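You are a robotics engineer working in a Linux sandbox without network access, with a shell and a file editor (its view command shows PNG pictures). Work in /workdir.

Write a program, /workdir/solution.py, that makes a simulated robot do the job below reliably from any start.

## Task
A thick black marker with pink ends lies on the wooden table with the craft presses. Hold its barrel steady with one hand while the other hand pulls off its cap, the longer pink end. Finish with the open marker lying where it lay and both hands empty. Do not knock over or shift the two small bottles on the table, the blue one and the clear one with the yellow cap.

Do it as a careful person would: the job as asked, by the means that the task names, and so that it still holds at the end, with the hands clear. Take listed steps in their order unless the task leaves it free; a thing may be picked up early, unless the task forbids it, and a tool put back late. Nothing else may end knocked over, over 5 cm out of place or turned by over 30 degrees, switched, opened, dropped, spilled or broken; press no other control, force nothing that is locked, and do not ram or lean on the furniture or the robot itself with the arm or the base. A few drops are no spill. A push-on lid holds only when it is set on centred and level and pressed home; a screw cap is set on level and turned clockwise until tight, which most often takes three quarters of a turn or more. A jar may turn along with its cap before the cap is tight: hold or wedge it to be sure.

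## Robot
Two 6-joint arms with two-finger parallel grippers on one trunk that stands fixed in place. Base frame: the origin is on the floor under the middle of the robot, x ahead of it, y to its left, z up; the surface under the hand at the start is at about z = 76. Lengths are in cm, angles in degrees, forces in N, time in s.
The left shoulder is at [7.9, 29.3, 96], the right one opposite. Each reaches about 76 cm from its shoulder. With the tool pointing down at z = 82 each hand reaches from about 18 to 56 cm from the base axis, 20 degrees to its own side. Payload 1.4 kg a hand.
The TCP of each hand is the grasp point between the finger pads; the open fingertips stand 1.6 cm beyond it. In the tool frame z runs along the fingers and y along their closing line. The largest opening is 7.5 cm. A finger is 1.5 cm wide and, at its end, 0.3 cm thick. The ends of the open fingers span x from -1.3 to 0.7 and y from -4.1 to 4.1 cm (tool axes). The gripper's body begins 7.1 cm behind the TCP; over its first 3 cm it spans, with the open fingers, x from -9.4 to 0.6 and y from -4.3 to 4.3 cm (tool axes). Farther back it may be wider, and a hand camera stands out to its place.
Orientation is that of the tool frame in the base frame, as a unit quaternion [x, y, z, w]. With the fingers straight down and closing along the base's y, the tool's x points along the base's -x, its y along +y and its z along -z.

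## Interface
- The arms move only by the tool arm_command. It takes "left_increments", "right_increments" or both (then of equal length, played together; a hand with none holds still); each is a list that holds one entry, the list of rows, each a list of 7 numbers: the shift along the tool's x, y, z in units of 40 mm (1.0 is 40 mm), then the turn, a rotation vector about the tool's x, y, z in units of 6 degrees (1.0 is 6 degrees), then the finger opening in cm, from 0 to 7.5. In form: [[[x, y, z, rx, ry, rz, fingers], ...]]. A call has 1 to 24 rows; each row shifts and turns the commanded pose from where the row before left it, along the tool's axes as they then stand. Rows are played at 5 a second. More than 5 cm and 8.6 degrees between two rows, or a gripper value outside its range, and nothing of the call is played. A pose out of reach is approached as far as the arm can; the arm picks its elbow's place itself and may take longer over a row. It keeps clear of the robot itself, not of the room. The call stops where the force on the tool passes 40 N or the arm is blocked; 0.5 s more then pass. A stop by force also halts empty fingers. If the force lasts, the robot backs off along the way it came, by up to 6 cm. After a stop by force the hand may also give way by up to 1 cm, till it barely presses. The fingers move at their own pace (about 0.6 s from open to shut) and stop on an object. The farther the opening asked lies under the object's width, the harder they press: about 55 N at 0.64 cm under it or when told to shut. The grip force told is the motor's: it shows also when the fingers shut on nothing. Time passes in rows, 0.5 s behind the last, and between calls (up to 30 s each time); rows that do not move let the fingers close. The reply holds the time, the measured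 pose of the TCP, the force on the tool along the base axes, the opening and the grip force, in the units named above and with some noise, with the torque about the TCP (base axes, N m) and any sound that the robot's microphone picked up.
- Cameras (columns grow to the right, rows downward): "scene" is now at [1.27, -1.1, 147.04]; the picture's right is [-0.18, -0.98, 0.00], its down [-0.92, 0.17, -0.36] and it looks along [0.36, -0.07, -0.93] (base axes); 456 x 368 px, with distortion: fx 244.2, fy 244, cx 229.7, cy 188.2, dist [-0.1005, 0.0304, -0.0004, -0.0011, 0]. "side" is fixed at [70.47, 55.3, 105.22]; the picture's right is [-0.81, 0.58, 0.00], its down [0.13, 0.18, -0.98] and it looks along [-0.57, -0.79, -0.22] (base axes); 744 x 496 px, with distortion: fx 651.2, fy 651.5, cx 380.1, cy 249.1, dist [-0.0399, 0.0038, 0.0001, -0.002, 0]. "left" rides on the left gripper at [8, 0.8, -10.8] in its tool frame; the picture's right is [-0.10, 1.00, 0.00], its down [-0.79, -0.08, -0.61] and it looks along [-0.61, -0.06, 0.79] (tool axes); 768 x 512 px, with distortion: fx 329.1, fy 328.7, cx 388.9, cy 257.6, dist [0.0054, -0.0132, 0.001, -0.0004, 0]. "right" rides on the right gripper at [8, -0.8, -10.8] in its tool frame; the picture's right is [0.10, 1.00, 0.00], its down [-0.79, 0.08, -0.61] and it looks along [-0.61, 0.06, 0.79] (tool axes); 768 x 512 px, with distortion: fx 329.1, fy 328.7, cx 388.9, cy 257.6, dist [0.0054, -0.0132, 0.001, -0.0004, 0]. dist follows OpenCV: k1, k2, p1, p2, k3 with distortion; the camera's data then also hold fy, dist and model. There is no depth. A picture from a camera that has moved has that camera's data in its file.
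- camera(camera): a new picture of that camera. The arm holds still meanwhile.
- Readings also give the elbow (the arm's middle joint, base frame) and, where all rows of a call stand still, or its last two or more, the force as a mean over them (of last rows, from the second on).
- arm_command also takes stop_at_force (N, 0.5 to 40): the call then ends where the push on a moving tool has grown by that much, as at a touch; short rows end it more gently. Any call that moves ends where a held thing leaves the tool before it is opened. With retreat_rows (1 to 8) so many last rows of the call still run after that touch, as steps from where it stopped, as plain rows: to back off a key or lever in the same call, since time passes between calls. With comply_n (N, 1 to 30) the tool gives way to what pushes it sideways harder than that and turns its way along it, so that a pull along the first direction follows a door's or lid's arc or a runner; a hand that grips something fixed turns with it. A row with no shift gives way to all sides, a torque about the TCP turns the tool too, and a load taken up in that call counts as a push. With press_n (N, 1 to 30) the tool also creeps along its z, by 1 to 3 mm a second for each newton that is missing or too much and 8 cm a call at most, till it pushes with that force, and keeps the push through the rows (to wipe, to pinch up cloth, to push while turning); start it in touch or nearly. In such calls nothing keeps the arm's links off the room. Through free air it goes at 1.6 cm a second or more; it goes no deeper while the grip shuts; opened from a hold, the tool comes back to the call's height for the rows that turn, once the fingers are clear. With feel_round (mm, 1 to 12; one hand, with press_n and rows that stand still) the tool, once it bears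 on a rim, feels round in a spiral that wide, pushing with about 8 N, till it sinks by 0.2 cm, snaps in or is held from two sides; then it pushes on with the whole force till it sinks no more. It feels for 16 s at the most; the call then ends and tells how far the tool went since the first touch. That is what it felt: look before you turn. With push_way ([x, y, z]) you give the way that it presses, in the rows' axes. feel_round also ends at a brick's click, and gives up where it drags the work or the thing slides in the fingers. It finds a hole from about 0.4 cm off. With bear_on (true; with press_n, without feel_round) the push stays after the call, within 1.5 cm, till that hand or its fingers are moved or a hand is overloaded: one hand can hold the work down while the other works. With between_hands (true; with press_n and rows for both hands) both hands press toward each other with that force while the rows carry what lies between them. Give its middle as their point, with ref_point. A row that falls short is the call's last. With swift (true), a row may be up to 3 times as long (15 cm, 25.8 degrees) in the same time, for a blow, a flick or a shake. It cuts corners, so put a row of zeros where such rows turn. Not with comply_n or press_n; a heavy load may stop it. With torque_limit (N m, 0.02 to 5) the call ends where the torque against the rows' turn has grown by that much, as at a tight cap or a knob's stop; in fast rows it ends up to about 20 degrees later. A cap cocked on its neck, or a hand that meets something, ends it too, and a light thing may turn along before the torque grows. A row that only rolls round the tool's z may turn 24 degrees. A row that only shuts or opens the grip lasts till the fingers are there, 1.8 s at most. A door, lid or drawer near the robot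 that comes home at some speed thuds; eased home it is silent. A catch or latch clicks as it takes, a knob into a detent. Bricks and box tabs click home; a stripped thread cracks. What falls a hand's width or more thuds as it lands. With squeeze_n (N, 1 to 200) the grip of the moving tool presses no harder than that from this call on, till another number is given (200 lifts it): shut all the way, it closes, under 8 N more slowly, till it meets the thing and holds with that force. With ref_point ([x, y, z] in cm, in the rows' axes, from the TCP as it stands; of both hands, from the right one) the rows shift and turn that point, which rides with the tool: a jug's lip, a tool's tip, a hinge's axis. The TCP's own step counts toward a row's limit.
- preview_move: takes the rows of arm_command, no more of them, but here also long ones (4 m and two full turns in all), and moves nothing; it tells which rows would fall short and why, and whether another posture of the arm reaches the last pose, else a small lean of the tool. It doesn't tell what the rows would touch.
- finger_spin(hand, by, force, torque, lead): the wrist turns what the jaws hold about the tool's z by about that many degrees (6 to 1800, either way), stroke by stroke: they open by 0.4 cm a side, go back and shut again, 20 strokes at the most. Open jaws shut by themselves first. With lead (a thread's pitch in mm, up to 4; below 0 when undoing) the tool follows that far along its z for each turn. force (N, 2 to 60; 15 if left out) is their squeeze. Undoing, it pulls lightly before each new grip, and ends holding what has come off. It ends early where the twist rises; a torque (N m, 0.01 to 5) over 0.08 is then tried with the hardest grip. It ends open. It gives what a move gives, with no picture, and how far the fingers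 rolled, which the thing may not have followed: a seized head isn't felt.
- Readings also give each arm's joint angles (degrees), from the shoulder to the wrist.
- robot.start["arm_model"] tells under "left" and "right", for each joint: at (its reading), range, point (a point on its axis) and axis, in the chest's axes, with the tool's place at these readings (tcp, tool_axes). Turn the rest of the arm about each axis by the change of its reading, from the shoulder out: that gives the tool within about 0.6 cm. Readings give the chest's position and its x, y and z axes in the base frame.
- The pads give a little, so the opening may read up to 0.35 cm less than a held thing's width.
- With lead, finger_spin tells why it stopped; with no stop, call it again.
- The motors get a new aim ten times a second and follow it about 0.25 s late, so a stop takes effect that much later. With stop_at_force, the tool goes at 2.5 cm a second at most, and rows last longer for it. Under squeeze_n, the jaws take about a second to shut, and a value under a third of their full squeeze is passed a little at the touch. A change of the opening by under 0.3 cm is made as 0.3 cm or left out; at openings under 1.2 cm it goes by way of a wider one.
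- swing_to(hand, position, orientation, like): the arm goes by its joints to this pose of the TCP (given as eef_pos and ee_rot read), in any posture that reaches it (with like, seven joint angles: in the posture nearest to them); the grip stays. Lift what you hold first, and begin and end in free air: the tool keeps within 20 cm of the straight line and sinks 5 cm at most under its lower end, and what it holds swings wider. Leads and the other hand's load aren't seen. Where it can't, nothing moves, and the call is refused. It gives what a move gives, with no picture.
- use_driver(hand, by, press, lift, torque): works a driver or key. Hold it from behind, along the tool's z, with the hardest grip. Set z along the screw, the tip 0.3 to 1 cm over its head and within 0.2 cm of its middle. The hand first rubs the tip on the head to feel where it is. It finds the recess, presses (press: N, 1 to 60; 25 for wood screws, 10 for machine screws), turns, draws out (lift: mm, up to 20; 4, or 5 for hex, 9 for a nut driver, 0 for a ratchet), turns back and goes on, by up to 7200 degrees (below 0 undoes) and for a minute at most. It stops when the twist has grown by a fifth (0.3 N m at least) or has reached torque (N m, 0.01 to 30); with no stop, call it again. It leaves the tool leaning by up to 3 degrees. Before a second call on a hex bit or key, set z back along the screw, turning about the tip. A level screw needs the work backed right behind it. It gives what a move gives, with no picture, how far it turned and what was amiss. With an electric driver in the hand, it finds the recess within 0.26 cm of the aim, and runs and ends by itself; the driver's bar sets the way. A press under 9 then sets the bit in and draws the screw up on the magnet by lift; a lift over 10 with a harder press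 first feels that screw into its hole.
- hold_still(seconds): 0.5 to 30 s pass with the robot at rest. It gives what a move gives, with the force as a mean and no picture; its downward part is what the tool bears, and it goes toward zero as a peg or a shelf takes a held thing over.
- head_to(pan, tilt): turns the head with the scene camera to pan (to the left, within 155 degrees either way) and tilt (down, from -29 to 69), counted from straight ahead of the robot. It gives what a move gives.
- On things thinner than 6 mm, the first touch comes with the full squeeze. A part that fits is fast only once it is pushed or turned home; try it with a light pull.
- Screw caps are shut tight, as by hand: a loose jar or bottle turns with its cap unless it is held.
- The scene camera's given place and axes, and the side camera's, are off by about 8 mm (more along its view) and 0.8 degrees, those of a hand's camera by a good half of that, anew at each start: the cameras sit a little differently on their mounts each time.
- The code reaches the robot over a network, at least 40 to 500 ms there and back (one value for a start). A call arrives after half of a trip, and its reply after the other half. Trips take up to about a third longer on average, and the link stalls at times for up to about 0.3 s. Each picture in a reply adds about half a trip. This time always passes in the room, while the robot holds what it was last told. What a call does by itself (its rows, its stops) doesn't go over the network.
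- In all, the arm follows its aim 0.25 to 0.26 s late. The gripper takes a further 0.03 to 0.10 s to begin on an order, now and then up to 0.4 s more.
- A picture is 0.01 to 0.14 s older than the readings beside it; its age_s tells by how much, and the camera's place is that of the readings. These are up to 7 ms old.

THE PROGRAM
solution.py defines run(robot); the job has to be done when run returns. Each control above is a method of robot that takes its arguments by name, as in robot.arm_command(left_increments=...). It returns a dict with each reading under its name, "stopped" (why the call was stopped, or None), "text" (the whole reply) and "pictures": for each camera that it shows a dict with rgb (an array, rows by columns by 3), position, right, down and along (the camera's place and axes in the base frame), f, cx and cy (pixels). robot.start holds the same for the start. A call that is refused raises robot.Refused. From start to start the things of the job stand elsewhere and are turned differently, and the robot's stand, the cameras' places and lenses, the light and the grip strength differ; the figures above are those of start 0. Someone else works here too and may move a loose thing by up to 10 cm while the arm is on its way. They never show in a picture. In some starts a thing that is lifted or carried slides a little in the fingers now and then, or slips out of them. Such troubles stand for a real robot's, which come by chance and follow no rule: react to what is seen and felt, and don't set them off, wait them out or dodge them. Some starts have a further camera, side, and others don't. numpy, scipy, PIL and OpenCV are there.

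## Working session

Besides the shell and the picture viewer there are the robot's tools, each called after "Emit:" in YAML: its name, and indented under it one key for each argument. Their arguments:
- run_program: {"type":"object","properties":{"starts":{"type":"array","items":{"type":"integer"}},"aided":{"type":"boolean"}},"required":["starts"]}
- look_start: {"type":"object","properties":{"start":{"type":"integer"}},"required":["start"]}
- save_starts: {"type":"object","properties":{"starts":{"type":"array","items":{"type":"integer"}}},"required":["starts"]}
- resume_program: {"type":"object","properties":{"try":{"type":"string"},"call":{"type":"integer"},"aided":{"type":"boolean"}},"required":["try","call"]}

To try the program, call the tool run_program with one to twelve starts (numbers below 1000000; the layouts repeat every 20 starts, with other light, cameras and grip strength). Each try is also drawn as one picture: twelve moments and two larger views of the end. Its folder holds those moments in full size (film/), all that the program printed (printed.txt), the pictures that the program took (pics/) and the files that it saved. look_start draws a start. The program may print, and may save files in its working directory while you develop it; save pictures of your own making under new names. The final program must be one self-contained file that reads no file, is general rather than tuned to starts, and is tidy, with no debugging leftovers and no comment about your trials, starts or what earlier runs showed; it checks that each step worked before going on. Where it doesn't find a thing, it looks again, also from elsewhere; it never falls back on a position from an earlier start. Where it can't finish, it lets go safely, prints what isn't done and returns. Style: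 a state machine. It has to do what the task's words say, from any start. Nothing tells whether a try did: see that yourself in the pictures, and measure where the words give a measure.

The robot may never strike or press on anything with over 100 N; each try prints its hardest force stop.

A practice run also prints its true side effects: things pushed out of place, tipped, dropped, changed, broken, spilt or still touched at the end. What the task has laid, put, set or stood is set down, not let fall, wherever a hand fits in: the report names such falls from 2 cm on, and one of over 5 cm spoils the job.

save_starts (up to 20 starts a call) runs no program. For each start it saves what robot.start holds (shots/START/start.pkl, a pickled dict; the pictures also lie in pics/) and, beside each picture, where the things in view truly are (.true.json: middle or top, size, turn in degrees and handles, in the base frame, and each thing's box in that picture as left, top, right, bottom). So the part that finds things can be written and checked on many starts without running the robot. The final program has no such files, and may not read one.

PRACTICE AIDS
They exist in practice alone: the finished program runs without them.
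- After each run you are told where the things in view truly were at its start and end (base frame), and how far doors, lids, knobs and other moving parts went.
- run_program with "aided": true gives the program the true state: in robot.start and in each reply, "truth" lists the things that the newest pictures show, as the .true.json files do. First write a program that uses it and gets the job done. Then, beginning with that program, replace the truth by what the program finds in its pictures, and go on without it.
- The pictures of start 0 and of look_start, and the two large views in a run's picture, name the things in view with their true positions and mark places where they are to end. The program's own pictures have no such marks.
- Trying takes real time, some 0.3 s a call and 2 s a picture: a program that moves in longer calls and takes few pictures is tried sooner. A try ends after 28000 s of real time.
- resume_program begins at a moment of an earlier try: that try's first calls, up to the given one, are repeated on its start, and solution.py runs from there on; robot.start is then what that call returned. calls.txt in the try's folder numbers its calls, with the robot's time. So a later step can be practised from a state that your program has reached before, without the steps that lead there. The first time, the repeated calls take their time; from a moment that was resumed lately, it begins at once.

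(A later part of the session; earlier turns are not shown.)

View /tmp/m.png

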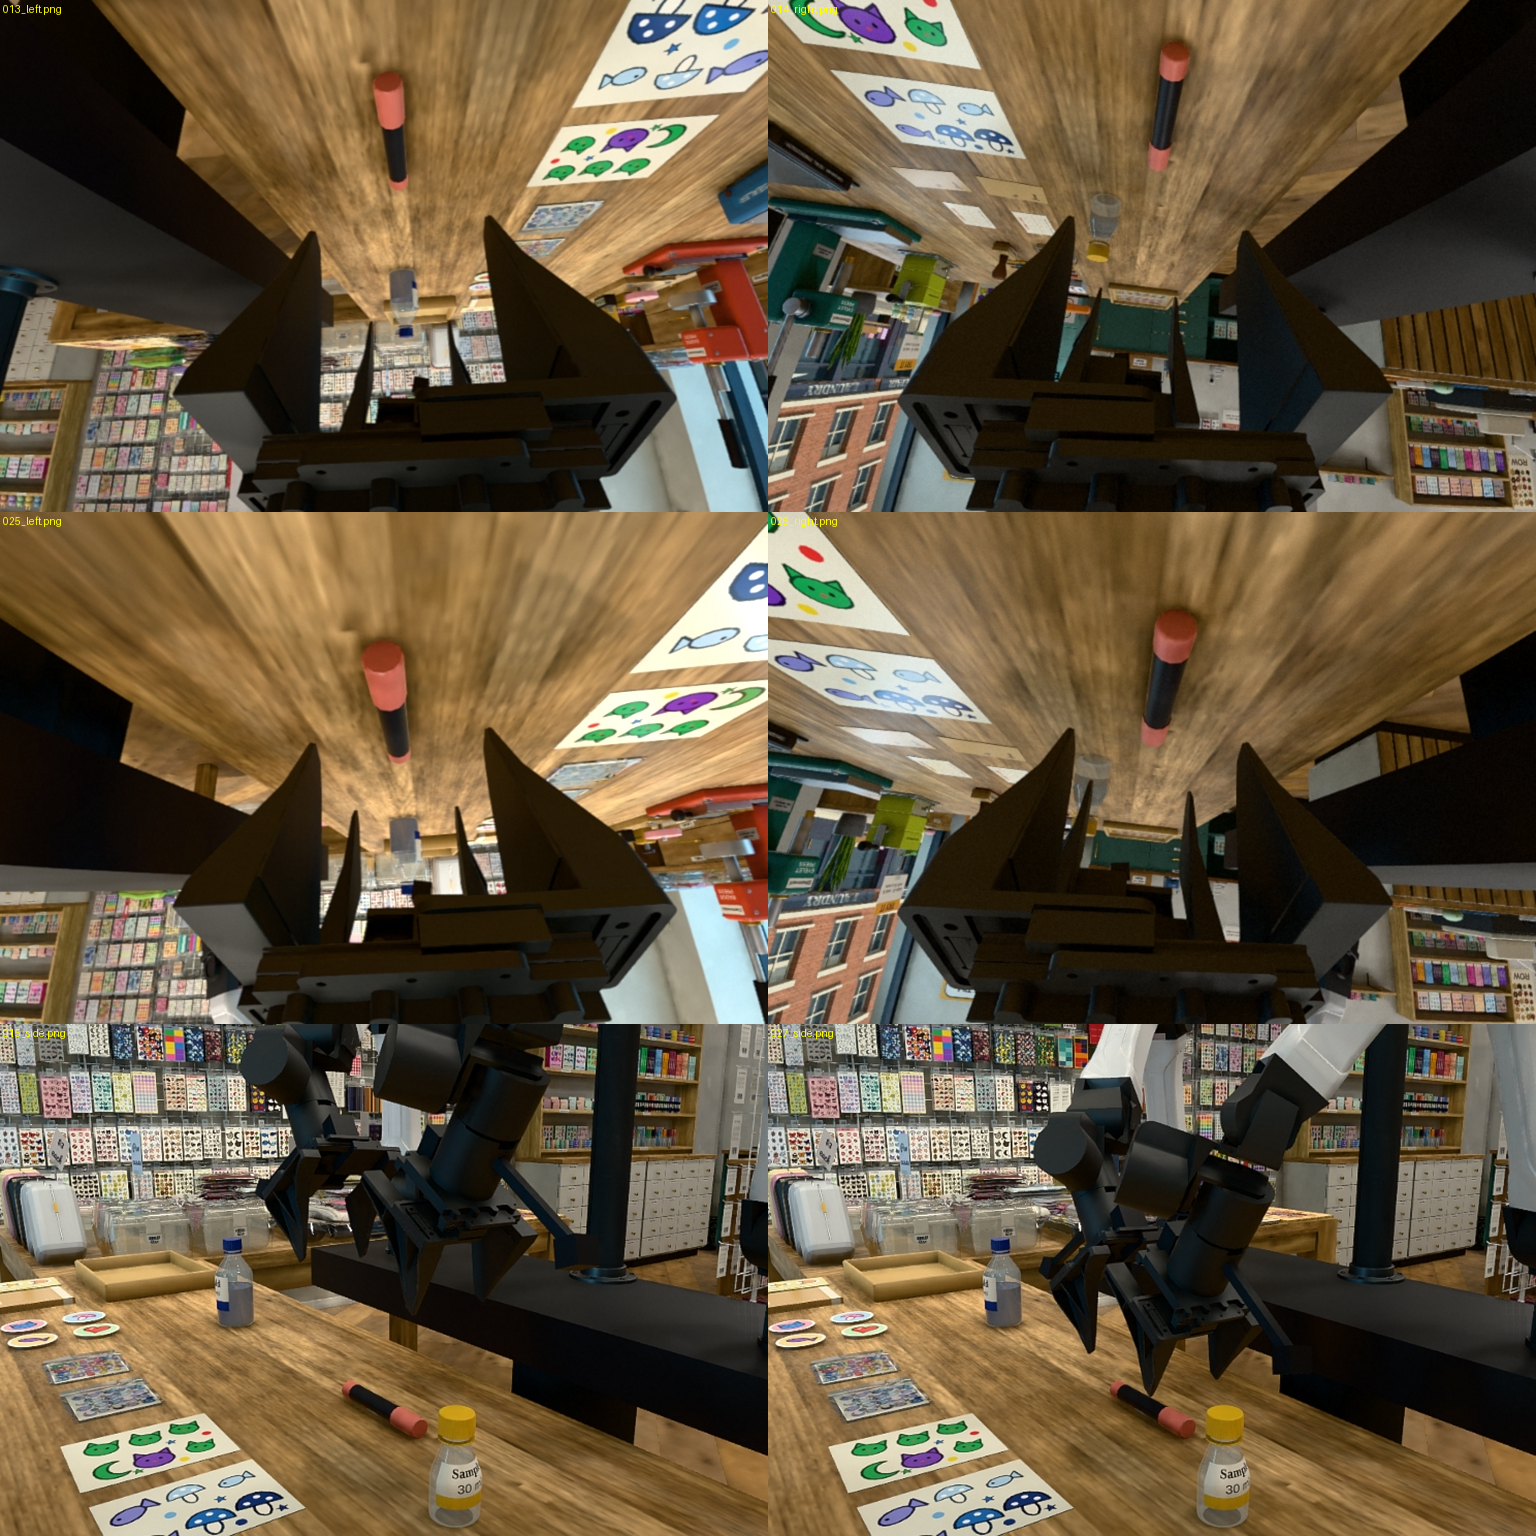

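```bash
cd /workdir; cat > dev/t1.py <<'E'
import numpy as np, cv2, pickle, json
from PIL import Image
def pinkmap(rgb):
    im=rgb.astype(np.float32)
    r,g,b=im[...,0],im[...,1],im[...,2]
    wood=(r>g*1.08)&(g>b*1.15)&(g>50)&(r<g*1.7)&(r<250)
    w=np.median(im[wood],0)
    n=np.cross(w,[1,1,1]);n/=-n[1]
    return im@n.astype(np.float32),w
ims=[]
for i in range(20):
    s=pickle.load(open(f'shots/{i}/start.pkl','rb'))
    row=[]
    for c in('left','right','scene'):
        rgb=s['pictures'][c]['rgb'];p,w=pinkmap(rgb)
        th=json.load(open(f'shots/{i}/pics/000_{c}.true.json'))['things']
        bx=[t['box'] for t in th if 'marker' in t['name'] and 'box' in t]
        if not bx: row.append(np.zeros((90,400,3),np.uint8));continue
        bx=np.array(bx);cx=(bx[:,0].min()+bx[:,2].max())//2;cy=(bx[:,1].min()+bx[:,3].max())//2
        hw,hh=(100,45) if c!='scene' else (40,18)
        f=lambda a:cv2.resize(cv2.getRectSubPix(a,(2*hw,2*hh),(float(cx),float(cy))),(200,90),interpolation=cv2.INTER_NEAREST)
        v=np.clip(p*3+40,0,255).astype(np.uint8)
        row+= [np.hstack([f(rgb),f(np.dstack([v]*3))])]
        print(i,c,w,cv2.getRectSubPix(p,(2*hw,2*hh),(float(cx),float(cy))).max().round(),end=' | ')
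    print()
    ims.append(np.hstack(row))
Image.fromarray(np.vstack(ims[:14])).save('/tmp/m.png')
E
python3 dev/t1.py
```

```text
0 left [145. 112.  69.] 52.0 | 0 right [134. 107.  71.] 46.0 | 0 scene [142. 109.  70.] 48.0 | 
1 left [146. 111.  75.] 46.0 | 1 right [131. 104.  72.] 42.0 | 1 scene [140. 112.  76.] 47.0 | 
2 left [177. 141. 103.] 54.0 | 2 right [156. 121.  84.] 47.0 | 2 scene [129. 103.  73.] 42.0 | 
3 left [185. 143.  97.] 52.0 | 3 right [197. 154. 105.] 53.0 | 3 scene [154. 120.  80.] 45.0 | 
4 left [158. 122.  79.] 48.0 | 4 right [158. 124.  83.] 48.0 | 4 scene [147. 114.  74.] 45.0 | 
5 left [135. 107.  73.] 45.0 | 5 right [157. 130.  92.] 51.0 | 5 scene [139. 119.  83.] 46.0 | 
6 left [148. 119.  79.] 50.0 | 6 right [160. 131.  91.] 54.0 | 6 scene [128.  99.  63.] 45.0 | 
7 left [187. 150. 111.] 50.0 | 7 right [185. 144. 104.] 51.0 | 7 scene [151. 127.  94.] 45.0 | 
8 left [125.  98.  64.] 41.0 | 8 right [127. 106.  73.] 45.0 | 8 scene [130. 102.  65.] 46.0 | 
9 left [135. 107.  70.] 52.0 | 9 right [119.  93.  61.] 43.0 | 9 scene [122.  95.  58.] 45.0 | 
10 left [188. 146. 101.] 51.0 | 10 right [154. 122.  88.] 42.0 | 10 scene [171. 127.  87.] 41.0 | 
11 left [110.  83.  51.] 41.0 | 11 right [142. 108.  69.] 48.0 | 11 scene [127.  99.  60.] 48.0 | 
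12 left [174. 139.  92.] 57.0 | 12 right [153. 123.  84.] 50.0 | 12 scene [150. 115.  74.] 46.0 | 
13 left [199. 156. 105.] 53.0 | 13 right [160. 124.  85.] 46.0 | 13 scene [148. 116.  75.] 44.0 | 
14 left [135. 108.  71.] 51.0 | 14 right [145. 109.  71.] 47.0 | 14 scene [122.  97.  63.] 46.0 | 
15 left [154. 118.  81.] 47.0 | 15 right [162. 128.  90.] 47.0 | 15 scene [129. 101.  65.] 41.0 | 
16 left [134. 107.  71.] 45.0 | 16 right [160. 127.  85.] 52.0 | 16 scene [132. 102.  64.] 42.0 | 
17 left [145. 115.  78.] 46.0 | 17 right [158. 123.  82.] 49.0 | 17 scene [133. 103.  66.] 47.0 | 
18 left [157. 115.  70.] 53.0 | 18 right [133. 102.  65.] 44.0 | 18 scene [134.  96.  58.] 43.0 | 
19 left [150. 123.  88.] 56.0 | 19 right [73. 65. 31.] 45.0 | 19 scene [127. 102.  71.] 43.0 | 
```

View /tmp/m.png

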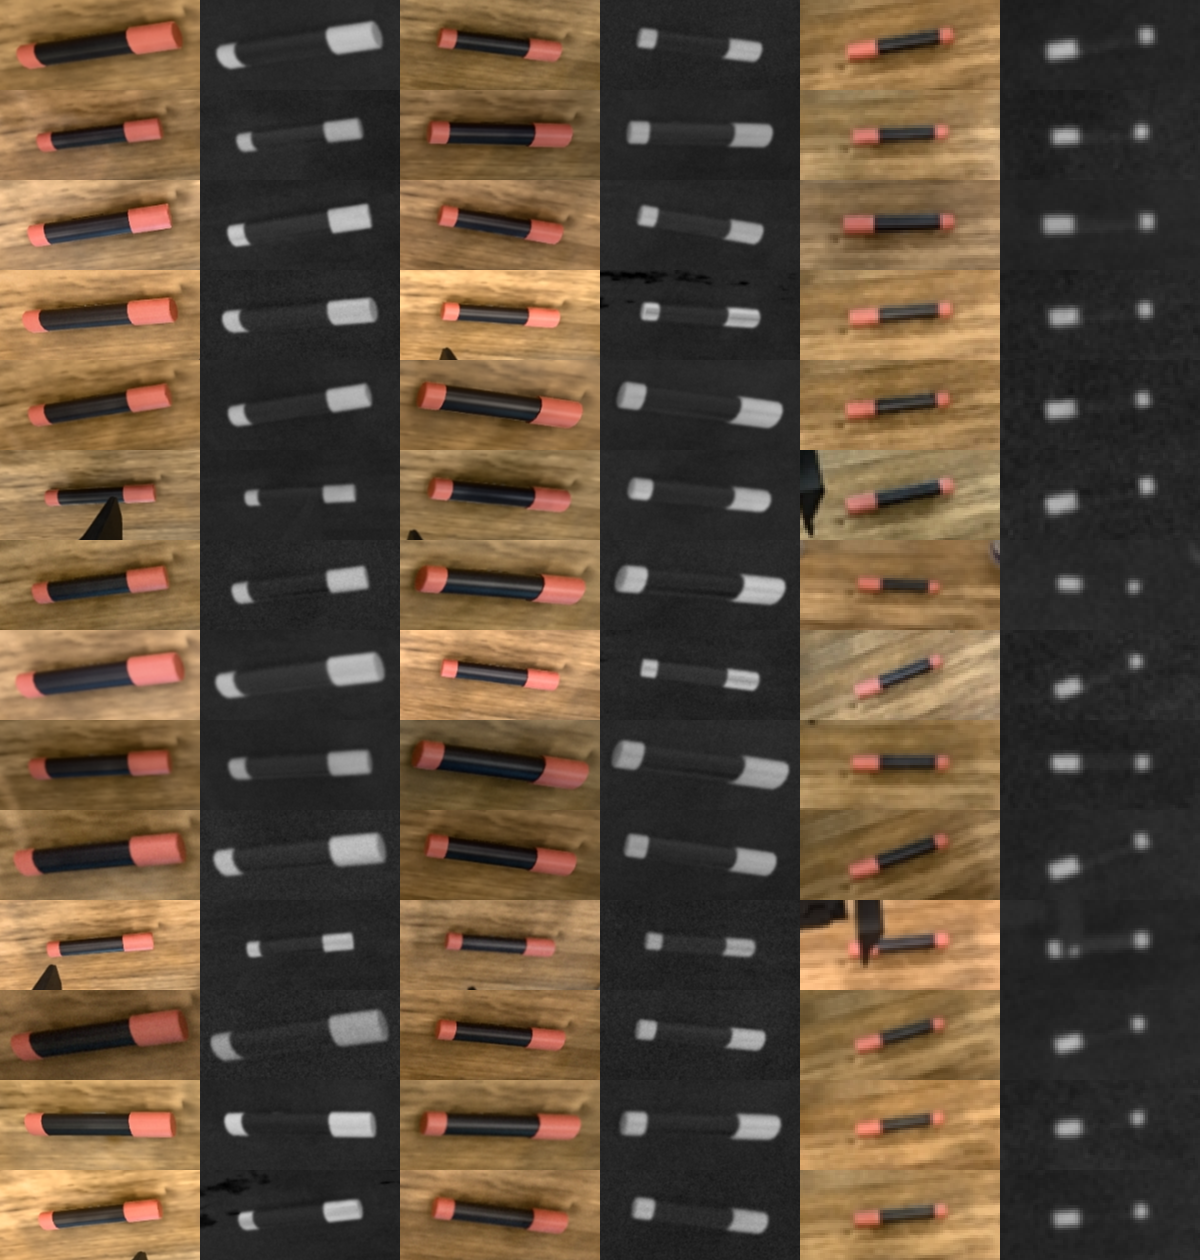

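```bash
cd /workdir; cat > dev/t2.py <<'E'
import numpy as np, cv2, pickle, json
from PIL import Image
ims=[]
for i in range(12):
    s=pickle.load(open(f'shots/{i}/start.pkl','rb'))
    row=[]
    for c,pts in(('left',[(312,232),(488,218)]),('right',[(302,218),(478,232)])):
        rgb=s['pictures'][c]['rgb']
        for u,v in pts:
            row.append(cv2.resize(rgb[v-35:v+35,u-35:u+35],None,fx=3,fy=3,interpolation=cv2.INTER_NEAREST))
    ims.append(np.hstack(row))
Image.fromarray(np.hstack([np.vstack(ims[:6]),np.vstack(ims[6:])])).save('/tmp/m.png')
E
python3 dev/t2.py
```

```text
(no output)
```

View /tmp/m.png

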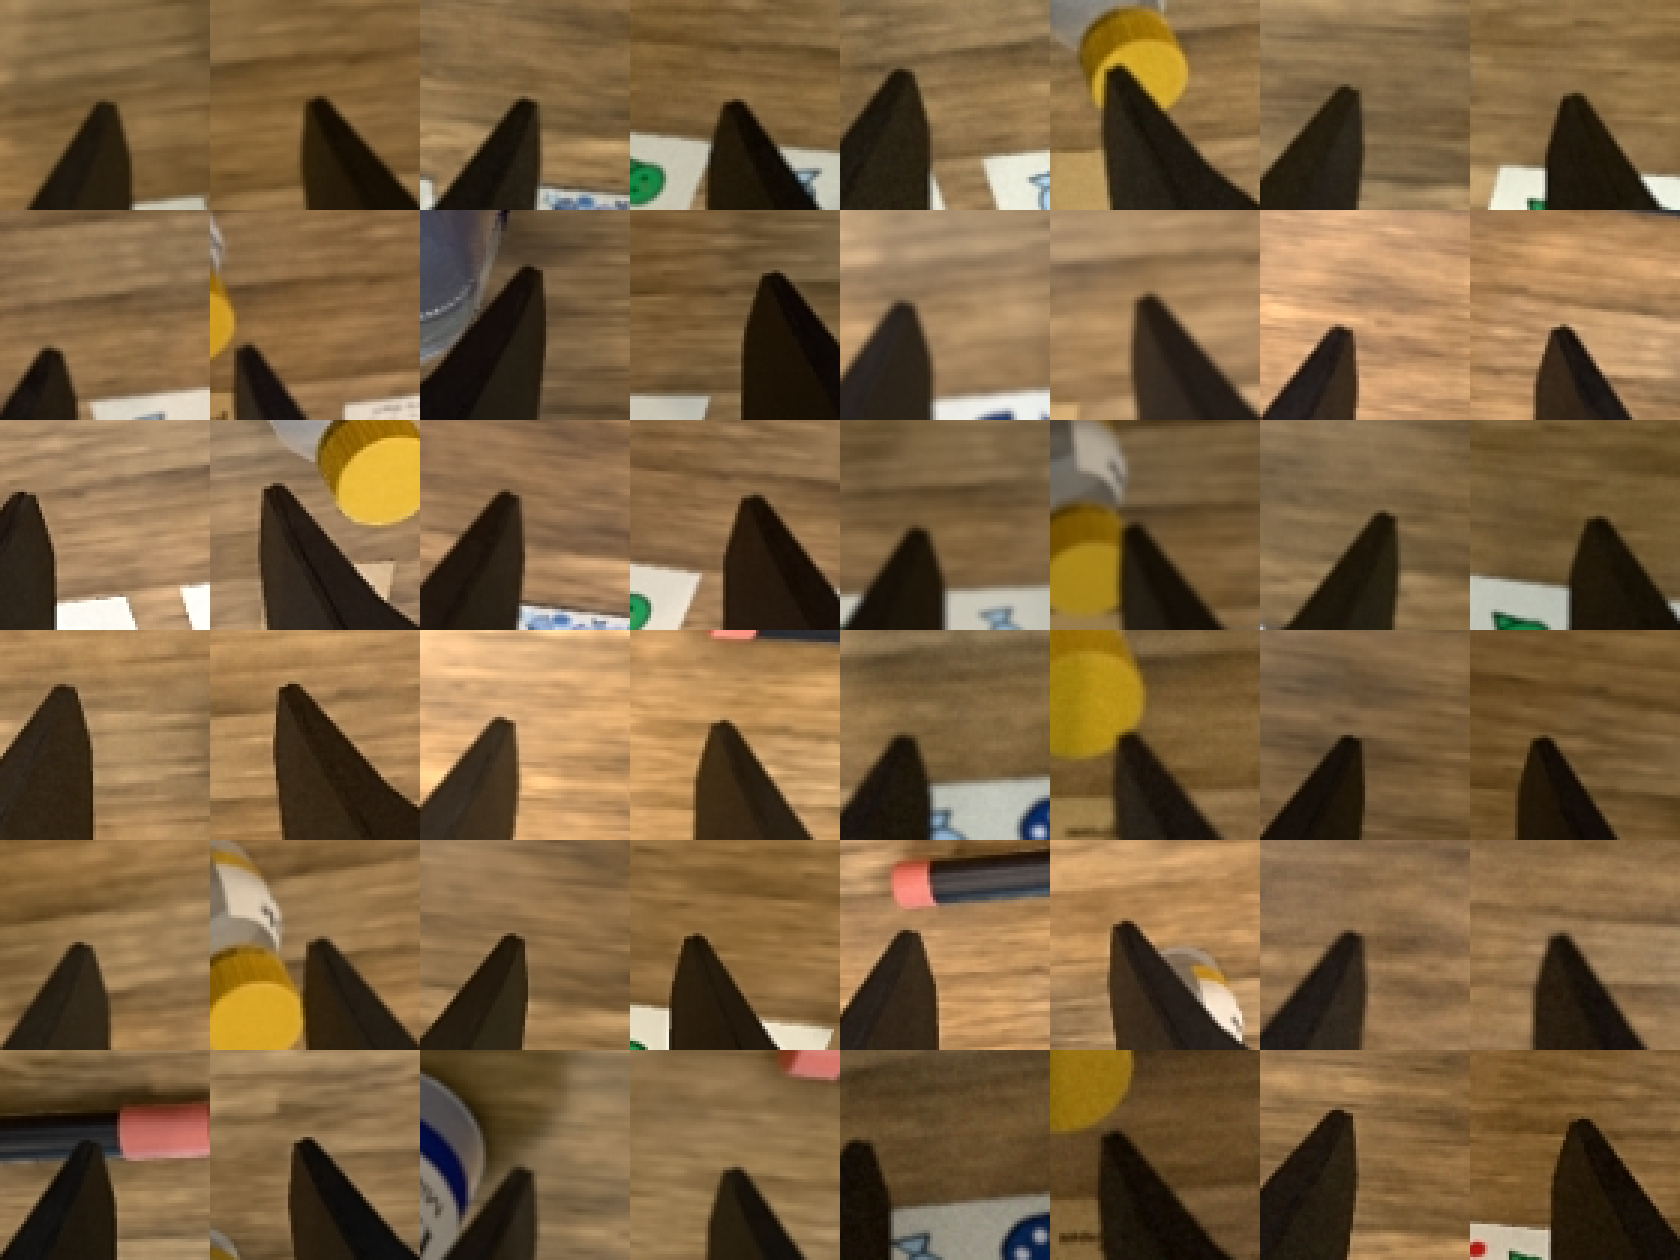

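```bash
cd /workdir; cat > dev/t3.py <<'E'
import numpy as np, cv2, pickle, json
from scipy.spatial.transform import Rotation as Rot
from scipy.optimize import least_squares
np.set_printoptions(precision=2,suppress=True,linewidth=200)
class View:
    def __init__(s,p):
        s.rgb=p['rgb'];s.pos=np.array(p['position'],float)
        s.R=Rot.from_matrix(np.array([p['right'],p['down'],p['along']],float).T).as_matrix()
        s.K=np.array([[p['f'],0,p['cx']],[0,p.get('fy',p['f']),p['cy']],[0,0,1.]]);s.dist=np.array(p.get('dist',np.zeros(5)),float)
    def px(s,P): return cv2.projectPoints(np.asarray(P,float).reshape(-1,3),np.zeros(3),np.zeros(3),s.K,s.dist)[0].reshape(-1,2)
    def norm(s,uv): return cv2.undistortPoints(np.asarray(uv,float).reshape(-1,1,2),s.K,s.dist).reshape(-1,2)
def apex(rgb,uv):
    u,v=np.round(uv).astype(int)
    g=cv2.GaussianBlur(rgb[v-40:v+60,u-45:u+46,0].astype(np.float32),(0,0),0.8)
    lo=np.percentile(g,8);hi=np.percentile(g[:60],60)
    big=cv2.resize(g,None,fx=4,fy=4,interpolation=cv2.INTER_LINEAR)
    n,lab=cv2.connectedComponents((big<0.6*lo+0.4*hi).astype(np.uint8))
    bot=lab[-1][lab[-1]>0]
    if not len(bot): return None
    m=lab==np.bincount(bot).argmax()
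    top=np.argmax(m.any(1))
    if top==0 or top+64>=len(m): return None
    w=[m[top+k].sum()/4 for k in(16,32,60)]
    return np.array([(np.nonzero(m[top+12])[0].mean()+.5)/4-.5+u-45,top/4-.5+v-40]),w
if __name__=='__main__':
  data=[]
  for i in range(20):
    s=pickle.load(open(f'shots/{i}/start.pkl','rb'))
    for h in('left','right'):
        V=View(s['pictures'][h]);R=Rot.from_quat(s[h+'_ee_rot']).as_matrix();p=np.array(s[h+'_eef_pos'])
        mp=R.T@(V.pos-p);mR=R.T@V.R
        tips=np.array([[0.4,-3.9,1.6],[0.4,3.9,1.6]])
        uv=V.px((tips-mp)@mR)
        a=[apex(V.rgb,x) for x in uv]
        print(i,h,mp,mR[:,2],V.K[0,0],V.K[:2,2],[(x[0]-y,x[1]) if x else None for x,y in zip(a,uv)])
        if all(a): data.append((h,mp,mR,V.norm([x[0] for x in a])))
  def res(q):
    tips=np.array([[q[0],-q[1],1.6],[q[0],q[1],1.6]]);o=[]
    for h,mp,mR,n in data:
        c=(tips-mp)@mR;o.append((c[:,:2]/c[:,2:]-n).ravel()*329)
    return np.concatenate(o)
  r=least_squares(res,[.4,3.9],loss='soft_l1',f_scale=8);print(r.x,r.fun.std())
  tips=np.array([[r.x[0],-r.x[1],1.6],[r.x[0],r.x[1],1.6]]);D=[]
  for h,mp,mR,n in data:
    def f(d):
        c=(tips-mp-d)@mR;return (c[:,:2]/c[:,2:]-n).ravel()*329
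    q=least_squares(f,np.zeros(3));D.append(np.r_[q.x@mR,np.abs(q.fun).max()])
  D=np.array(D);print(D.T);print(D.mean(0),D.std(0))
E
python3 dev/t3.py | sed 's/array//g; s/np.float64//g' | cut -c1-220
```

```text
0 left [  8.09   0.82 -10.7 ] [-0.61 -0.06  0.79] 329.1 [388.9 257.6] [(([10.33, -1.99]), [(9.25), (13.0), (19.0)]), (([11.52, -2.71]), [(9.25), (13.0), (20.25)])]
0 right [  7.91  -0.71 -10.73] [-0.61  0.06  0.79] 329.1 [388.9 257.6] [(([2.82, 1.91]), [(9.5), (13.25), (18.0)]), (([1.75, 1.81]), [(10.0), (14.25), (20.5)])]
1 left [  7.88   0.84 -10.74] [-0.61 -0.06  0.79] 329.1 [388.9 257.6] [(([-5.63, 14.21]), [(9.25), (13.25), (20.75)]), (([-11.33,  13.82]), [(9.25), (12.0), (17.25)])]
1 right [  8.    -0.84 -10.72] [-0.61  0.06  0.79] 329.1 [388.9 257.6] [(([  1.69, -14.59]), [(8.75), (12.25), (20.0)]), (([ 13.01, -13.09]), [(11.0), (15.0), (22.75)])]
2 left [  8.07   0.76 -10.72] [-0.61 -0.06  0.79] 329.1 [388.9 257.6] [(([-17.2 , -11.67]), [(11.25), (15.25), (23.0)]), (([ -2.54, -13.1 ]), [(9.75), (13.25), (19.75)])]
2 right [  7.96  -0.69 -10.74] [-0.61  0.06  0.79] 329.1 [388.9 257.6] [(([-2.52, -8.04]), [(9.75), (13.5), (20.25)]), (([ 9.16, -7.13]), [(10.5), (14.5), (22.0)])]
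3 left [  7.92   0.86 -10.73] [-0.61 -0.06  0.79] 329.1 [388.9 257.6] [(([ -1.42, -14.29]), [(10.5), (14.75), (21.5)]), (([  3.57, -13.47]), [(10.25), (14.25), (20.75)])]
3 right [  7.94  -0.89 -10.73] [-0.61  0.06  0.79] 329.1 [388.9 257.6] [(([-8.57, -2.56]), [(10.0), (13.5), (20.25)]), (([-5.32, -2.25]), [(9.75), (13.75), (20.25)])]
4 left [  7.89   0.83 -10.72] [-0.61 -0.06  0.79] 329.1 [388.9 257.6] [(([4.5 , 2.48]), [(9.5), (13.75), (20.75)]), (([13.27,  1.75]), [(10.0), (15.25), (20.75)])]
4 right [  7.86  -0.83 -10.6 ] [-0.61  0.06  0.79] 329.1 [388.9 257.6] [(([-3.08, -0.16]), [(9.25), (12.5), (19.25)]), (([-14.8 ,  -0.73]), [(9.5), (13.0), (19.25)])]
5 left [  7.96   0.88 -10.71] [-0.61 -0.06  0.79] 329.1 [388.9 257.6] [(([ 17.  , -19.56]), [(23.75), (53.5), (62.5)]), (([ 9.82, -3.24]), [(9.5), (13.75), (20.0)])]
5 right [  7.91  -0.87 -10.73] [-0.61  0.06  0.79] 329.1 [388.9 257.6] [(([-1.55,  7.61]), [(9.0), (12.75), (18.25)]), (([-0.94,  6.94]), [(10.5), (14.0), (20.5)])]
6 left [  7.98   0.75 -10.73] [-0.61 -0.06  0.79] 329.1 [388.9 257.6] [(([ -5.17, -10.49]), [(9.5), (14.0), (21.25)]), (([ -3.39, -10.39]), [(8.75), (12.0), (19.75)])]
6 right [  8.04  -0.77 -10.75] [-0.61  0.06  0.79] 329.1 [388.9 257.6] [(([-4.67, -5.49]), [(10.0), (13.75), (19.75)]), (([ 1.21, -4.02]), [(10.25), (14.0), (20.75)])]
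7 left [  8.03   0.9  -10.69] [-0.61 -0.06  0.79] 329.1 [388.9 257.6] [(([-1.16, -4.67]), [(9.75), (13.5), (20.75)]), (([10.21, -5.79]), [(9.5), (12.75), (19.5)])]
7 right [  7.86  -0.76 -10.72] [-0.61  0.06  0.79] 329.1 [388.9 257.6] [(([-5.66,  8.39]), [(10.25), (13.5), (19.5)]), (([-3.07,  7.79]), [(9.75), (13.25), (20.25)])]
8 left [  8.06   0.8  -10.76] [-0.61 -0.06  0.79] 329.1 [388.9 257.6] [(([1.46, 2.09]), [(9.0), (13.0), (20.25)]), (([3.99, 1.41]), [(8.5), (11.5), (17.5)])]
8 right [  7.94  -0.75 -10.73] [-0.61  0.06  0.79] 329.1 [388.9 257.6] [(([ 8.44, -0.09]), [(9.0), (12.75), (18.5)]), (([9.09, 0.45]), [(10.0), (14.0), (21.25)])]
9 left [  8.04   0.85 -10.74] [-0.61 -0.06  0.79] 329.1 [388.9 257.6] [(([-1.76,  0.15]), [(9.5), (13.5), (21.25)]), (([3.89, 0.57]), [(9.5), (13.25), (20.0)])]
9 right [  7.94  -0.78 -10.74] [-0.61  0.06  0.79] 329.1 [388.9 257.6] [(([-4.07,  2.84]), [(10.25), (13.5), (19.25)]), (([-10.29,   2.61]), [(9.25), (13.0), (19.75)])]
10 left [  7.93   0.71 -10.72] [-0.61 -0.06  0.79] 329.1 [388.9 257.6] [(([-3.61, -2.37]), [(9.75), (13.5), (20.75)]), (([-2.18, -4.58]), [(9.5), (13.25), (20.5)])]
10 right [  8.05  -0.81 -10.75] [-0.61  0.06  0.79] 329.1 [388.9 257.6] [(([-4.65, -3.06]), [(9.75), (12.75), (19.25)]), (([-4.46, -2.83]), [(9.0), (13.25), (19.75)])]
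11 left [  7.85   0.81 -10.75] [-0.61 -0.06  0.79] 329.1 [388.9 257.6] [(([-16.79,  -0.33]), [(10.75), (15.25), (23.25)]), (([-2.98, -3.01]), [(10.25), (13.25), (20.0)])]
11 right [  7.93  -0.9  -10.71] [-0.61  0.06  0.79] 329.1 [388.9 257.6] [(([ -9.49, -12.38]), [(10.0), (14.0), (21.5)]), (([  0.56, -10.16]), [(10.75), (14.5), (21.5)])]
12 left [  8.01   0.72 -10.73] [-0.61 -0.06  0.79] 329.1 [388.9 257.6] [(([-3.83, -1.28]), [(10.25), (14.25), (21.5)]), (([ 6.39, -3.62]), [(10.0), (13.5), (20.0)])]
12 right [  8.04  -0.72 -10.72] [-0.61  0.06  0.79] 329.1 [388.9 257.6] [(([11.8 , -1.01]), [(7.75), (11.75), (16.75)]), (([13.97, -0.71]), [(10.25), (15.25), (21.75)])]
13 left [  8.04   0.71 -10.71] [-0.61 -0.06  0.79] 329.1 [388.9 257.6] [(([-15.49, -11.21]), [(11.5), (14.75), (22.75)]), (([-11.6 , -10.49]), [(8.5), (11.75), (17.5)])]
13 right [  8.02  -0.73 -10.73] [-0.61  0.06  0.79] 329.1 [388.9 257.6] [(([-2.26, -0.27]), [(11.25), (14.25), (19.5)]), (([4.67, 0.98]), [(9.75), (13.5), (21.5)])]
14 left [  8.05   0.77 -10.73] [-0.61 -0.06  0.79] 329.1 [388.9 257.6] [(([-0.83, -6.87]), [(9.75), (13.25), (20.5)]), (([-3.02, -5.56]), [(9.0), (12.0), (18.25)])]
14 right [  7.97  -0.74 -10.76] [-0.61  0.06  0.79] 329.1 [388.9 257.6] [(([ 4.96, -4.81]), [(9.25), (13.25), (19.0)]), (([ 1.35, -6.03]), [(9.0), (13.5), (20.0)])]
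15 left [  7.88   0.77 -10.73] [-0.61 -0.06  0.79] 329.1 [388.9 257.6] [(([-0.41,  8.02]), [(10.0), (14.0), (20.75)]), (([-0.52,  6.7 ]), [(8.75), (12.25), (18.25)])]
15 right [  7.99  -0.83 -10.75] [-0.61  0.06  0.79] 329.1 [388.9 257.6] [(([-15.99,  -9.27]), [(10.5), (14.75), (22.0)]), (([-2.38, -8.06]), [(9.75), (13.5), (20.5)])]
16 left [  7.9    0.74 -10.67] [-0.61 -0.06  0.79] 329.1 [388.9 257.6] [(([-4.83, -4.03]), [(9.75), (14.0), (21.25)]), (([-3.48, -4.25]), [(9.25), (12.75), (19.75)])]
16 right [  8.06  -0.83 -10.75] [-0.61  0.06  0.79] 329.1 [388.9 257.6] [(([ -4.19, -18.29]), [(9.75), (13.25), (19.75)]), (([ 10.63, -17.32]), [(10.5), (15.0), (22.75)])]
17 left [  8.     0.89 -10.73] [-0.61 -0.06  0.79] 329.1 [388.9 257.6] [(([ 6.98, -8.21]), [(9.5), (14.25), (20.0)]), (([-1.18, -6.79]), [(9.0), (12.25), (17.75)])]
17 right [  7.94  -0.83 -10.71] [-0.61  0.06  0.79] 329.1 [388.9 257.6] [(([-12.12, -11.08]), [(14.75), (21.75), (19.75)]), (([-8.11, -9.56]), [(9.25), (13.0), (19.75)])]
18 left [  7.93   0.7  -10.71] [-0.61 -0.06  0.79] 329.1 [388.9 257.6] [(([ 1.82, -8.15]), [(9.5), (13.25), (21.25)]), (([-1.35, -8.18]), [(9.25), (14.5), (20.0)])]
18 right [  8.06  -0.77 -10.72] [-0.61  0.06  0.79] 329.1 [388.9 257.6] [None, (([ -9.75, -10.32]), [(9.75), (14.0), (20.5)])]
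19 left [  8.07   0.85 -10.69] [-0.61 -0.06  0.79] 329.1 [388.9 257.6] [(([ 10.63, -10.01]), [(9.0), (13.0), (19.75)]), (([ 3.81, -9.2 ]), [(9.25), (13.0), (19.25)])]
19 right [  7.89  -0.78 -10.74] [-0.61  0.06  0.79] 329.1 [388.9 257.6] [(([-8.35, -6.82]), [(10.75), (13.75), (20.75)]), (([ 2.48, -7.03]), [(9.25), (13.25), (20.75)])]
[0.6  3.94] 7.229886556463655
[[-0.5  -0.08  0.37 -0.29  0.39 -0.13 -0.06  0.32 -0.39  0.44 -0.64  0.07  0.17  0.09 -0.21  0.21 -0.14 -0.37 -0.06  0.35  0.11  0.22  0.39  0.21 -0.06 -0.54  0.57 -0.04  0.07 -0.12  0.    0.39
   0.16 -0.12 -0.15  0.45 -0.03 -0.35  0.13]
 [-0.05 -0.22 -0.73  0.34  0.25  0.07  0.41 -0.07 -0.31 -0.01  0.46 -0.47  0.3   0.01 -0.02 -0.52 -0.24 -0.16 -0.21 -0.21 -0.01 -0.02 -0.2   0.24 -0.13 -0.13  0.29 -0.22  0.15  0.13 -0.47  0.1
   0.02  0.47  0.28  0.27  0.25  0.36  0.05]
 [-0.2  -0.35 -0.72  0.63  0.87  0.64  0.12 -0.03  0.39 -1.29 -1.03 -0.23 -0.12  0.2   0.6  -0.08 -0.07 -0.19  0.18 -0.81 -0.13 -0.26  0.81  0.5   0.53 -0.06  0.07  0.29 -0.45 -0.57 -0.26  0.75
  -0.15  0.87 -0.99  0.03 -0.53 -0.88  0.55]
 [ 0.29  0.02  0.64  0.02  0.14  0.16  0.86  0.01  0.05  0.22  8.09  0.24  0.3   0.41  0.    0.26  0.27  0.23  0.44  0.2   1.    0.07  0.74  0.5   0.72  0.02  0.73  0.34  0.67  0.55  0.79  0.1
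   0.02  0.44  0.48  0.44  0.02  0.26  0.69]]
[ 0.02  0.   -0.04  0.55] [0.29 0.28 0.55 1.25]
```

```bash
cd /workdir; cat > dev/t4.py <<'E'
import sys; sys.path.insert(0,'dev')
from t3 import *
from scipy import ndimage
def pinkmap(rgb):
    im=rgb.astype(np.float32)
    r,g,b=im[...,0],im[...,1],im[...,2]
    wood=(r>g*1.08)&(g>b*1.15)&(g>60)&(r<g*1.7)&(r<250)
    w=np.median(im[wood],0)
    n=np.cross(w,[1,1,1]);n/=-n[1]
    return cv2.GaussianBlur(im@n.astype(np.float32),(0,0),0.6)
def blobs(V):
    p=pinkmap(V.rgb);n,lab,st,cen=cv2.connectedComponentsWithStats((p>18).astype(np.uint8));out=[]
    for i in range(1,n):
        x,y,w,h,a=st[i]
        if a<8 or x<4 or y<4 or x+w+4>p.shape[1] or y+h+4>p.shape[0]: continue
        sub=p[y-4:y+h+4,x-4:x+w+4];m=lab[y-4:y+h+4,x-4:x+w+4]==i
        core=ndimage.binary_erosion(m,iterations=2)
        lev=np.median(sub[core]) if core.sum()>4 else sub[m].max()
        big=cv2.resize(sub*ndimage.binary_dilation(m,iterations=2),None,fx=4,fy=4,interpolation=cv2.INTER_LINEAR)
        cs=cv2.findContours((big>lev/2).astype(np.uint8),cv2.RETR_EXTERNAL,cv2.CHAIN_APPROX_NONE)[0]
        if not cs: continue
        c=max(cs,key=len)[:,0];c=c[np.linspace(0,len(c),60,endpoint=False).astype(int)]
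        out.append((cen[i],V.norm((c+.5)/4-.5+[x-4,y-4])))
    return out
ANG=np.linspace(0,2*np.pi,32,endpoint=False)
def sd(pts,o,d,s0,s1,r):
    e1=np.cross(d,[0.3,0.2,1]);e1/=np.linalg.norm(e1);e2=np.cross(d,e1)
    ring=r*(np.outer(np.cos(ANG),e1)+np.outer(np.sin(ANG),e2))
    P=np.vstack([o+d*s0+ring,o+d*s1+ring]);q=P[:,:2]/P[:,2:]
    h=q[cv2.convexHull(q.astype(np.float32),returnPoints=False)[:,0]]
    e=np.roll(h,-1,0)-h;n=np.c_[e[:,1],-e[:,0]];n/=np.linalg.norm(n,axis=1)[:,None]+1e-12
    return (pts@n.T-(h*n).sum(1)).max(1)
def resid(o,d,tail,cap,dims):
    t1,c0,rt,rb,rc,bias=dims
    cam=-o@d
    a=sd(tail,o,d,0,t1,rt);b=sd(cap,o,d,c0,13,rc)
    if cam>t1: a=np.maximum(a,-sd(tail,o,d,t1,c0,rb))
    if cam<c0: b=np.maximum(b,-sd(cap,o,d,t1,c0,rb))
    return np.r_[a,b]*329-bias
if __name__=='__main__':
    items=[]
    for i in range(20):
        s=pickle.load(open(f'shots/{i}/start.pkl','rb'))
        for h in('left','right'):
            th=json.load(open(f'shots/{i}/pics/000_{h}.true.json'))['things']
            c=[t['centre'] for t in th if t['name']=='art marker']
            if c: items.append((f'{i}{h}',s['pictures'][h],np.array(c[0])))
    for k,r in enumerate(pickle.load(open('runs/002_start0/log.pkl','rb'))):
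        for h in r['pictures']:
            if h in('left','right'): items.append((f'run{k}{h}',r['pictures'][h],np.array([33,1.1,77])))
    data=[]
    for name,p,c in items:
        V=View(p);B=blobs(V);o=c-[0,6.1,0]
        uv=V.px((np.array([o+[0,.7,0],o+[0,11.2,0]])-V.pos)@V.R)
        best=min(((np.linalg.norm(a[0]-b[0]-uv[0]+uv[1])*2+np.linalg.norm(a[0]-uv[0]),a,b) for a in B for b in B if a is not b),key=lambda x:x[0],default=None)
        if best is None or best[0]>90: print('skip',name);continue
        data.append((name,V,o,best[1][1],best[2][1]))
    def fit(V,o,tail,cap,dims,x0=None):
        def f(x):
            d=np.array([x[3],1,x[4]]);d/=np.linalg.norm(d)
            return resid((o+x[:3]-V.pos)@V.R,d@V.R,tail,cap,dims)
        return least_squares(f,np.zeros(5) if x0 is None else x0,loss='soft_l1',f_scale=.5,diff_step=None,x_scale=[1,1,1,.1,.1])
    dims=np.array([1.4,9.4,.95,.92,1.05,0]);X=[fit(*d[1:],dims) for d in data]
    keep=[k for k,x in enumerate(X) if x.fun.std()<1.2];data=[data[k] for k in keep];X=[X[k].x for k in keep]
    from scipy.sparse import lil_matrix
    S=lil_matrix((120*len(data),6+5*len(data)))
    for k in range(len(data)): S[120*k:120*k+120,:6]=1;S[120*k:120*k+120,6+5*k:11+5*k]=1
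    def F(z):
        out=[]
        for k,(name,V,o,tail,cap) in enumerate(data):
            x=z[6+5*k:11+5*k];d=np.array([x[3],1,x[4]]);d/=np.linalg.norm(d)
            out.append(resid((o+x[:3]-V.pos)@V.R,d@V.R,tail,cap,z[:6]))
        return np.concatenate(out)
    r=least_squares(F,np.r_[dims,np.ravel(X)],jac_sparsity=S,loss='soft_l1',f_scale=.5,x_scale='jac',max_nfev=60)
    print('dims',r.x[:6].round(3).tolist())
    for k,d in enumerate(data):
        x=r.x[6+5*k:11+5*k];print(d[0],'dpos',x[:3]+6.5*np.array([x[3],0,x[4]]),'yaw,pitch',np.degrees(x[3:]),'rms',r.fun[120*k:120*k+120].std().round(2))
E
time python3 dev/t4.py
```

```text
dims [1.496, 9.529, 0.931, 0.93, 1.005, 0.218]
0left dpos [ 1.09 -1.01 -0.32] yaw,pitch [-1.51 -1.63] rms 0.24
0right dpos [ 0.12  0.08 -1.64] yaw,pitch [0.49 1.72] rms 0.21
1left dpos [ 1.55 -2.24 -0.63] yaw,pitch [-0.35 -2.33] rms 0.25
1right dpos [-1.2 -1.  -1.7] yaw,pitch [-3.71 -1.8 ] rms 0.19
2left dpos [-0.7 -1.2  0.3] yaw,pitch [-2.19 -1.51] rms 0.22
2right dpos [ 0.41  0.41 -0.95] yaw,pitch [2.45 2.37] rms 0.19
3left dpos [-0.36 -0.79 -0.6 ] yaw,pitch [ 1.28 -0.22] rms 0.22
3right dpos [-0.35  0.33 -0.53] yaw,pitch [-1.29  0.  ] rms 0.29
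4left dpos [ 1.28 -1.39  0.45] yaw,pitch [-2.62 -2.32] rms 0.24
4right dpos [ 2.18  1.65 -1.95] yaw,pitch [0.43 3.65] rms 0.33
5left dpos [ 0.08 -0.63 -1.11] yaw,pitch [ 2.92 -1.35] rms 0.29
5right dpos [ 1.21  0.45 -1.16] yaw,pitch [0.11 0.89] rms 0.24
6left dpos [-0.48 -0.38 -1.16] yaw,pitch [-1.31 -0.28] rms 0.24
6right dpos [-0.64  0.58 -1.1 ] yaw,pitch [-2.1   1.36] rms 0.42
7left dpos [ 0.32 -0.35  0.04] yaw,pitch [-1.16  1.72] rms 0.32
7right dpos [0.57 1.41 0.27] yaw,pitch [0.66 2.88] rms 0.21
8left dpos [-1.68  1.1  -1.29] yaw,pitch [2.88 1.04] rms 0.3
8right dpos [ 0.77  2.71 -0.47] yaw,pitch [-0.12  5.06] rms 0.46
9left dpos [-0.67  0.52 -0.81] yaw,pitch [0.63 1.71] rms 0.27
9right dpos [ 1.3   0.93 -0.89] yaw,pitch [1.29 2.93] rms 0.22
10left dpos [-1.08  0.96 -1.37] yaw,pitch [-0.9   2.42] rms 0.25
10right dpos [-0.19 -1.7  -3.08] yaw,pitch [-1.1  -0.55] rms 0.23
11left dpos [ 0.35 -1.13 -0.06] yaw,pitch [-1.2   0.49] rms 0.26
11right dpos [-0.24  0.47 -1.22] yaw,pitch [-1.22  2.94] rms 0.21
12left dpos [-1.34  0.33 -0.82] yaw,pitch [5.66 1.53] rms 0.21
12right dpos [-0.17  1.36 -1.95] yaw,pitch [-5.3   2.06] rms 0.4
13left dpos [-0.27 -1.08 -0.69] yaw,pitch [-0.68  0.09] rms 0.24
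13right dpos [ 0.73 -0.75 -1.4 ] yaw,pitch [ 1.9  -1.49] rms 0.24
14right dpos [ 2.05  1.81 -1.63] yaw,pitch [2.35 4.35] rms 0.24
15left dpos [ 2.3   0.92 -1.44] yaw,pitch [-3.99  1.03] rms 0.24
15right dpos [-0.24  0.74  0.34] yaw,pitch [0.55 3.2 ] rms 0.26
16left dpos [-0.27 -0.   -1.04] yaw,pitch [-0.88 -0.4 ] rms 0.2
16right dpos [-0.45  1.66  0.28] yaw,pitch [0.62 2.69] rms 0.24
17left dpos [ 0.99 -0.68 -1.83] yaw,pitch [1.25 0.17] rms 0.22
17right dpos [-0.06  0.2  -1.62] yaw,pitch [-1.23  2.7 ] rms 0.21
18left dpos [ 1.13 -1.21 -1.52] yaw,pitch [-0.6  -1.16] rms 0.33
18right dpos [-0.84 -0.78 -1.09] yaw,pitch [-3.23  1.05] rms 0.24
19left dpos [ 0.53 -0.61 -1.66] yaw,pitch [ 0.55 -0.31] rms 0.24
19right dpos [-0.42  0.14 -0.47] yaw,pitch [-2.68 -0.21] rms 0.25
run3left dpos [ 0.37 -1.68  0.59] yaw,pitch [-0.84 -1.37] rms 0.22
run4right dpos [-0.4  0.7 -0.7] yaw,pitch [0.97 0.46] rms 0.26
run8left dpos [ 0.35 -1.62  0.6 ] yaw,pitch [-0.76 -1.3 ] rms 0.23
run9right dpos [-0.55  0.86 -0.7 ] yaw,pitch [0.78 0.46] rms 0.33
run11left dpos [ 0.16 -1.48  0.67] yaw,pitch [-0.63 -1.39] rms 0.22
run12right dpos [-0.41  0.62 -0.53] yaw,pitch [0.71 0.17] rms 0.32
run14left dpos [ 0.09 -1.15  0.72] yaw,pitch [-0.46 -1.44] rms 0.21
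run15right dpos [-0.24  0.33 -0.34] yaw,pitch [ 0.68 -0.2 ] rms 0.3
real	0m6.735s
user	0m6.503s
sys	0m0.447s
```

```bash
cd /workdir; cat > dev/t5.py <<'E'
import sys; sys.path.insert(0,'dev')
from t4 import *
dims=[1.496, 9.529, 0.931, 0.93, 1.005, 0.218]
for h in('side','scene'):
  rat=[];cd=[]
  for i in range(20):
    s=pickle.load(open(f'shots/{i}/start.pkl','rb'))
    th=json.load(open(f'shots/{i}/pics/000_{h}.true.json'))['things']
    c=[t['centre'] for t in th if t['name']=='art marker']
    if not c: continue
    V=View(s['pictures'][h]);B=blobs(V);o=np.array(c[0])-[0,6.1,0]
    uv=V.px((np.array([o+[0,.7,0],o+[0,11.2,0]])-V.pos)@V.R)
    best=min(((np.linalg.norm(a[0]-b[0]-uv[0]+uv[1])*2+np.linalg.norm(a[0]-uv[0]),a,b) for a in B for b in B if a is not b),key=lambda x:x[0],default=None)
    if best is None or best[0]>40: continue
    def f(x):
        d=np.array([x[3],1,x[4]]);d/=np.linalg.norm(d)
        return np.r_[resid((o+x[:3]-V.pos)@V.R,d@V.R,best[1][1],best[2][1],dims[:5]+[x[5]]),x[3:5]*100]
    r=least_squares(f,np.zeros(6),loss='soft_l1',f_scale=.5,x_scale=[1,1,1,.1,.1,1])
    m=o+[0,6.5,0]
    rat.append(np.linalg.norm(m+r.x[:3]-V.pos)/np.linalg.norm(m-V.pos))
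  print(h,np.round(rat,3).tolist(),np.median(rat))
E
python3 dev/t5.py
```

```text
side [1.023, 1.073, 1.039, 1.022, 1.027, 1.028, 1.038, 1.029, 1.023, 1.038, 1.031, 1.035, 1.027, 1.031, 1.042, 1.024, 1.042, 1.036, 1.018, 1.023] 1.030180271698243
scene [0.996, 1.028, 1.018, 0.987, 1.008, 0.999, 1.038, 1.002, 1.014, 1.025, 1.009, 1.044, 1.008, 1.004, 1.016, 1.025, 1.025, 1.022, 1.005, 1.0] 1.0114359467489606
```

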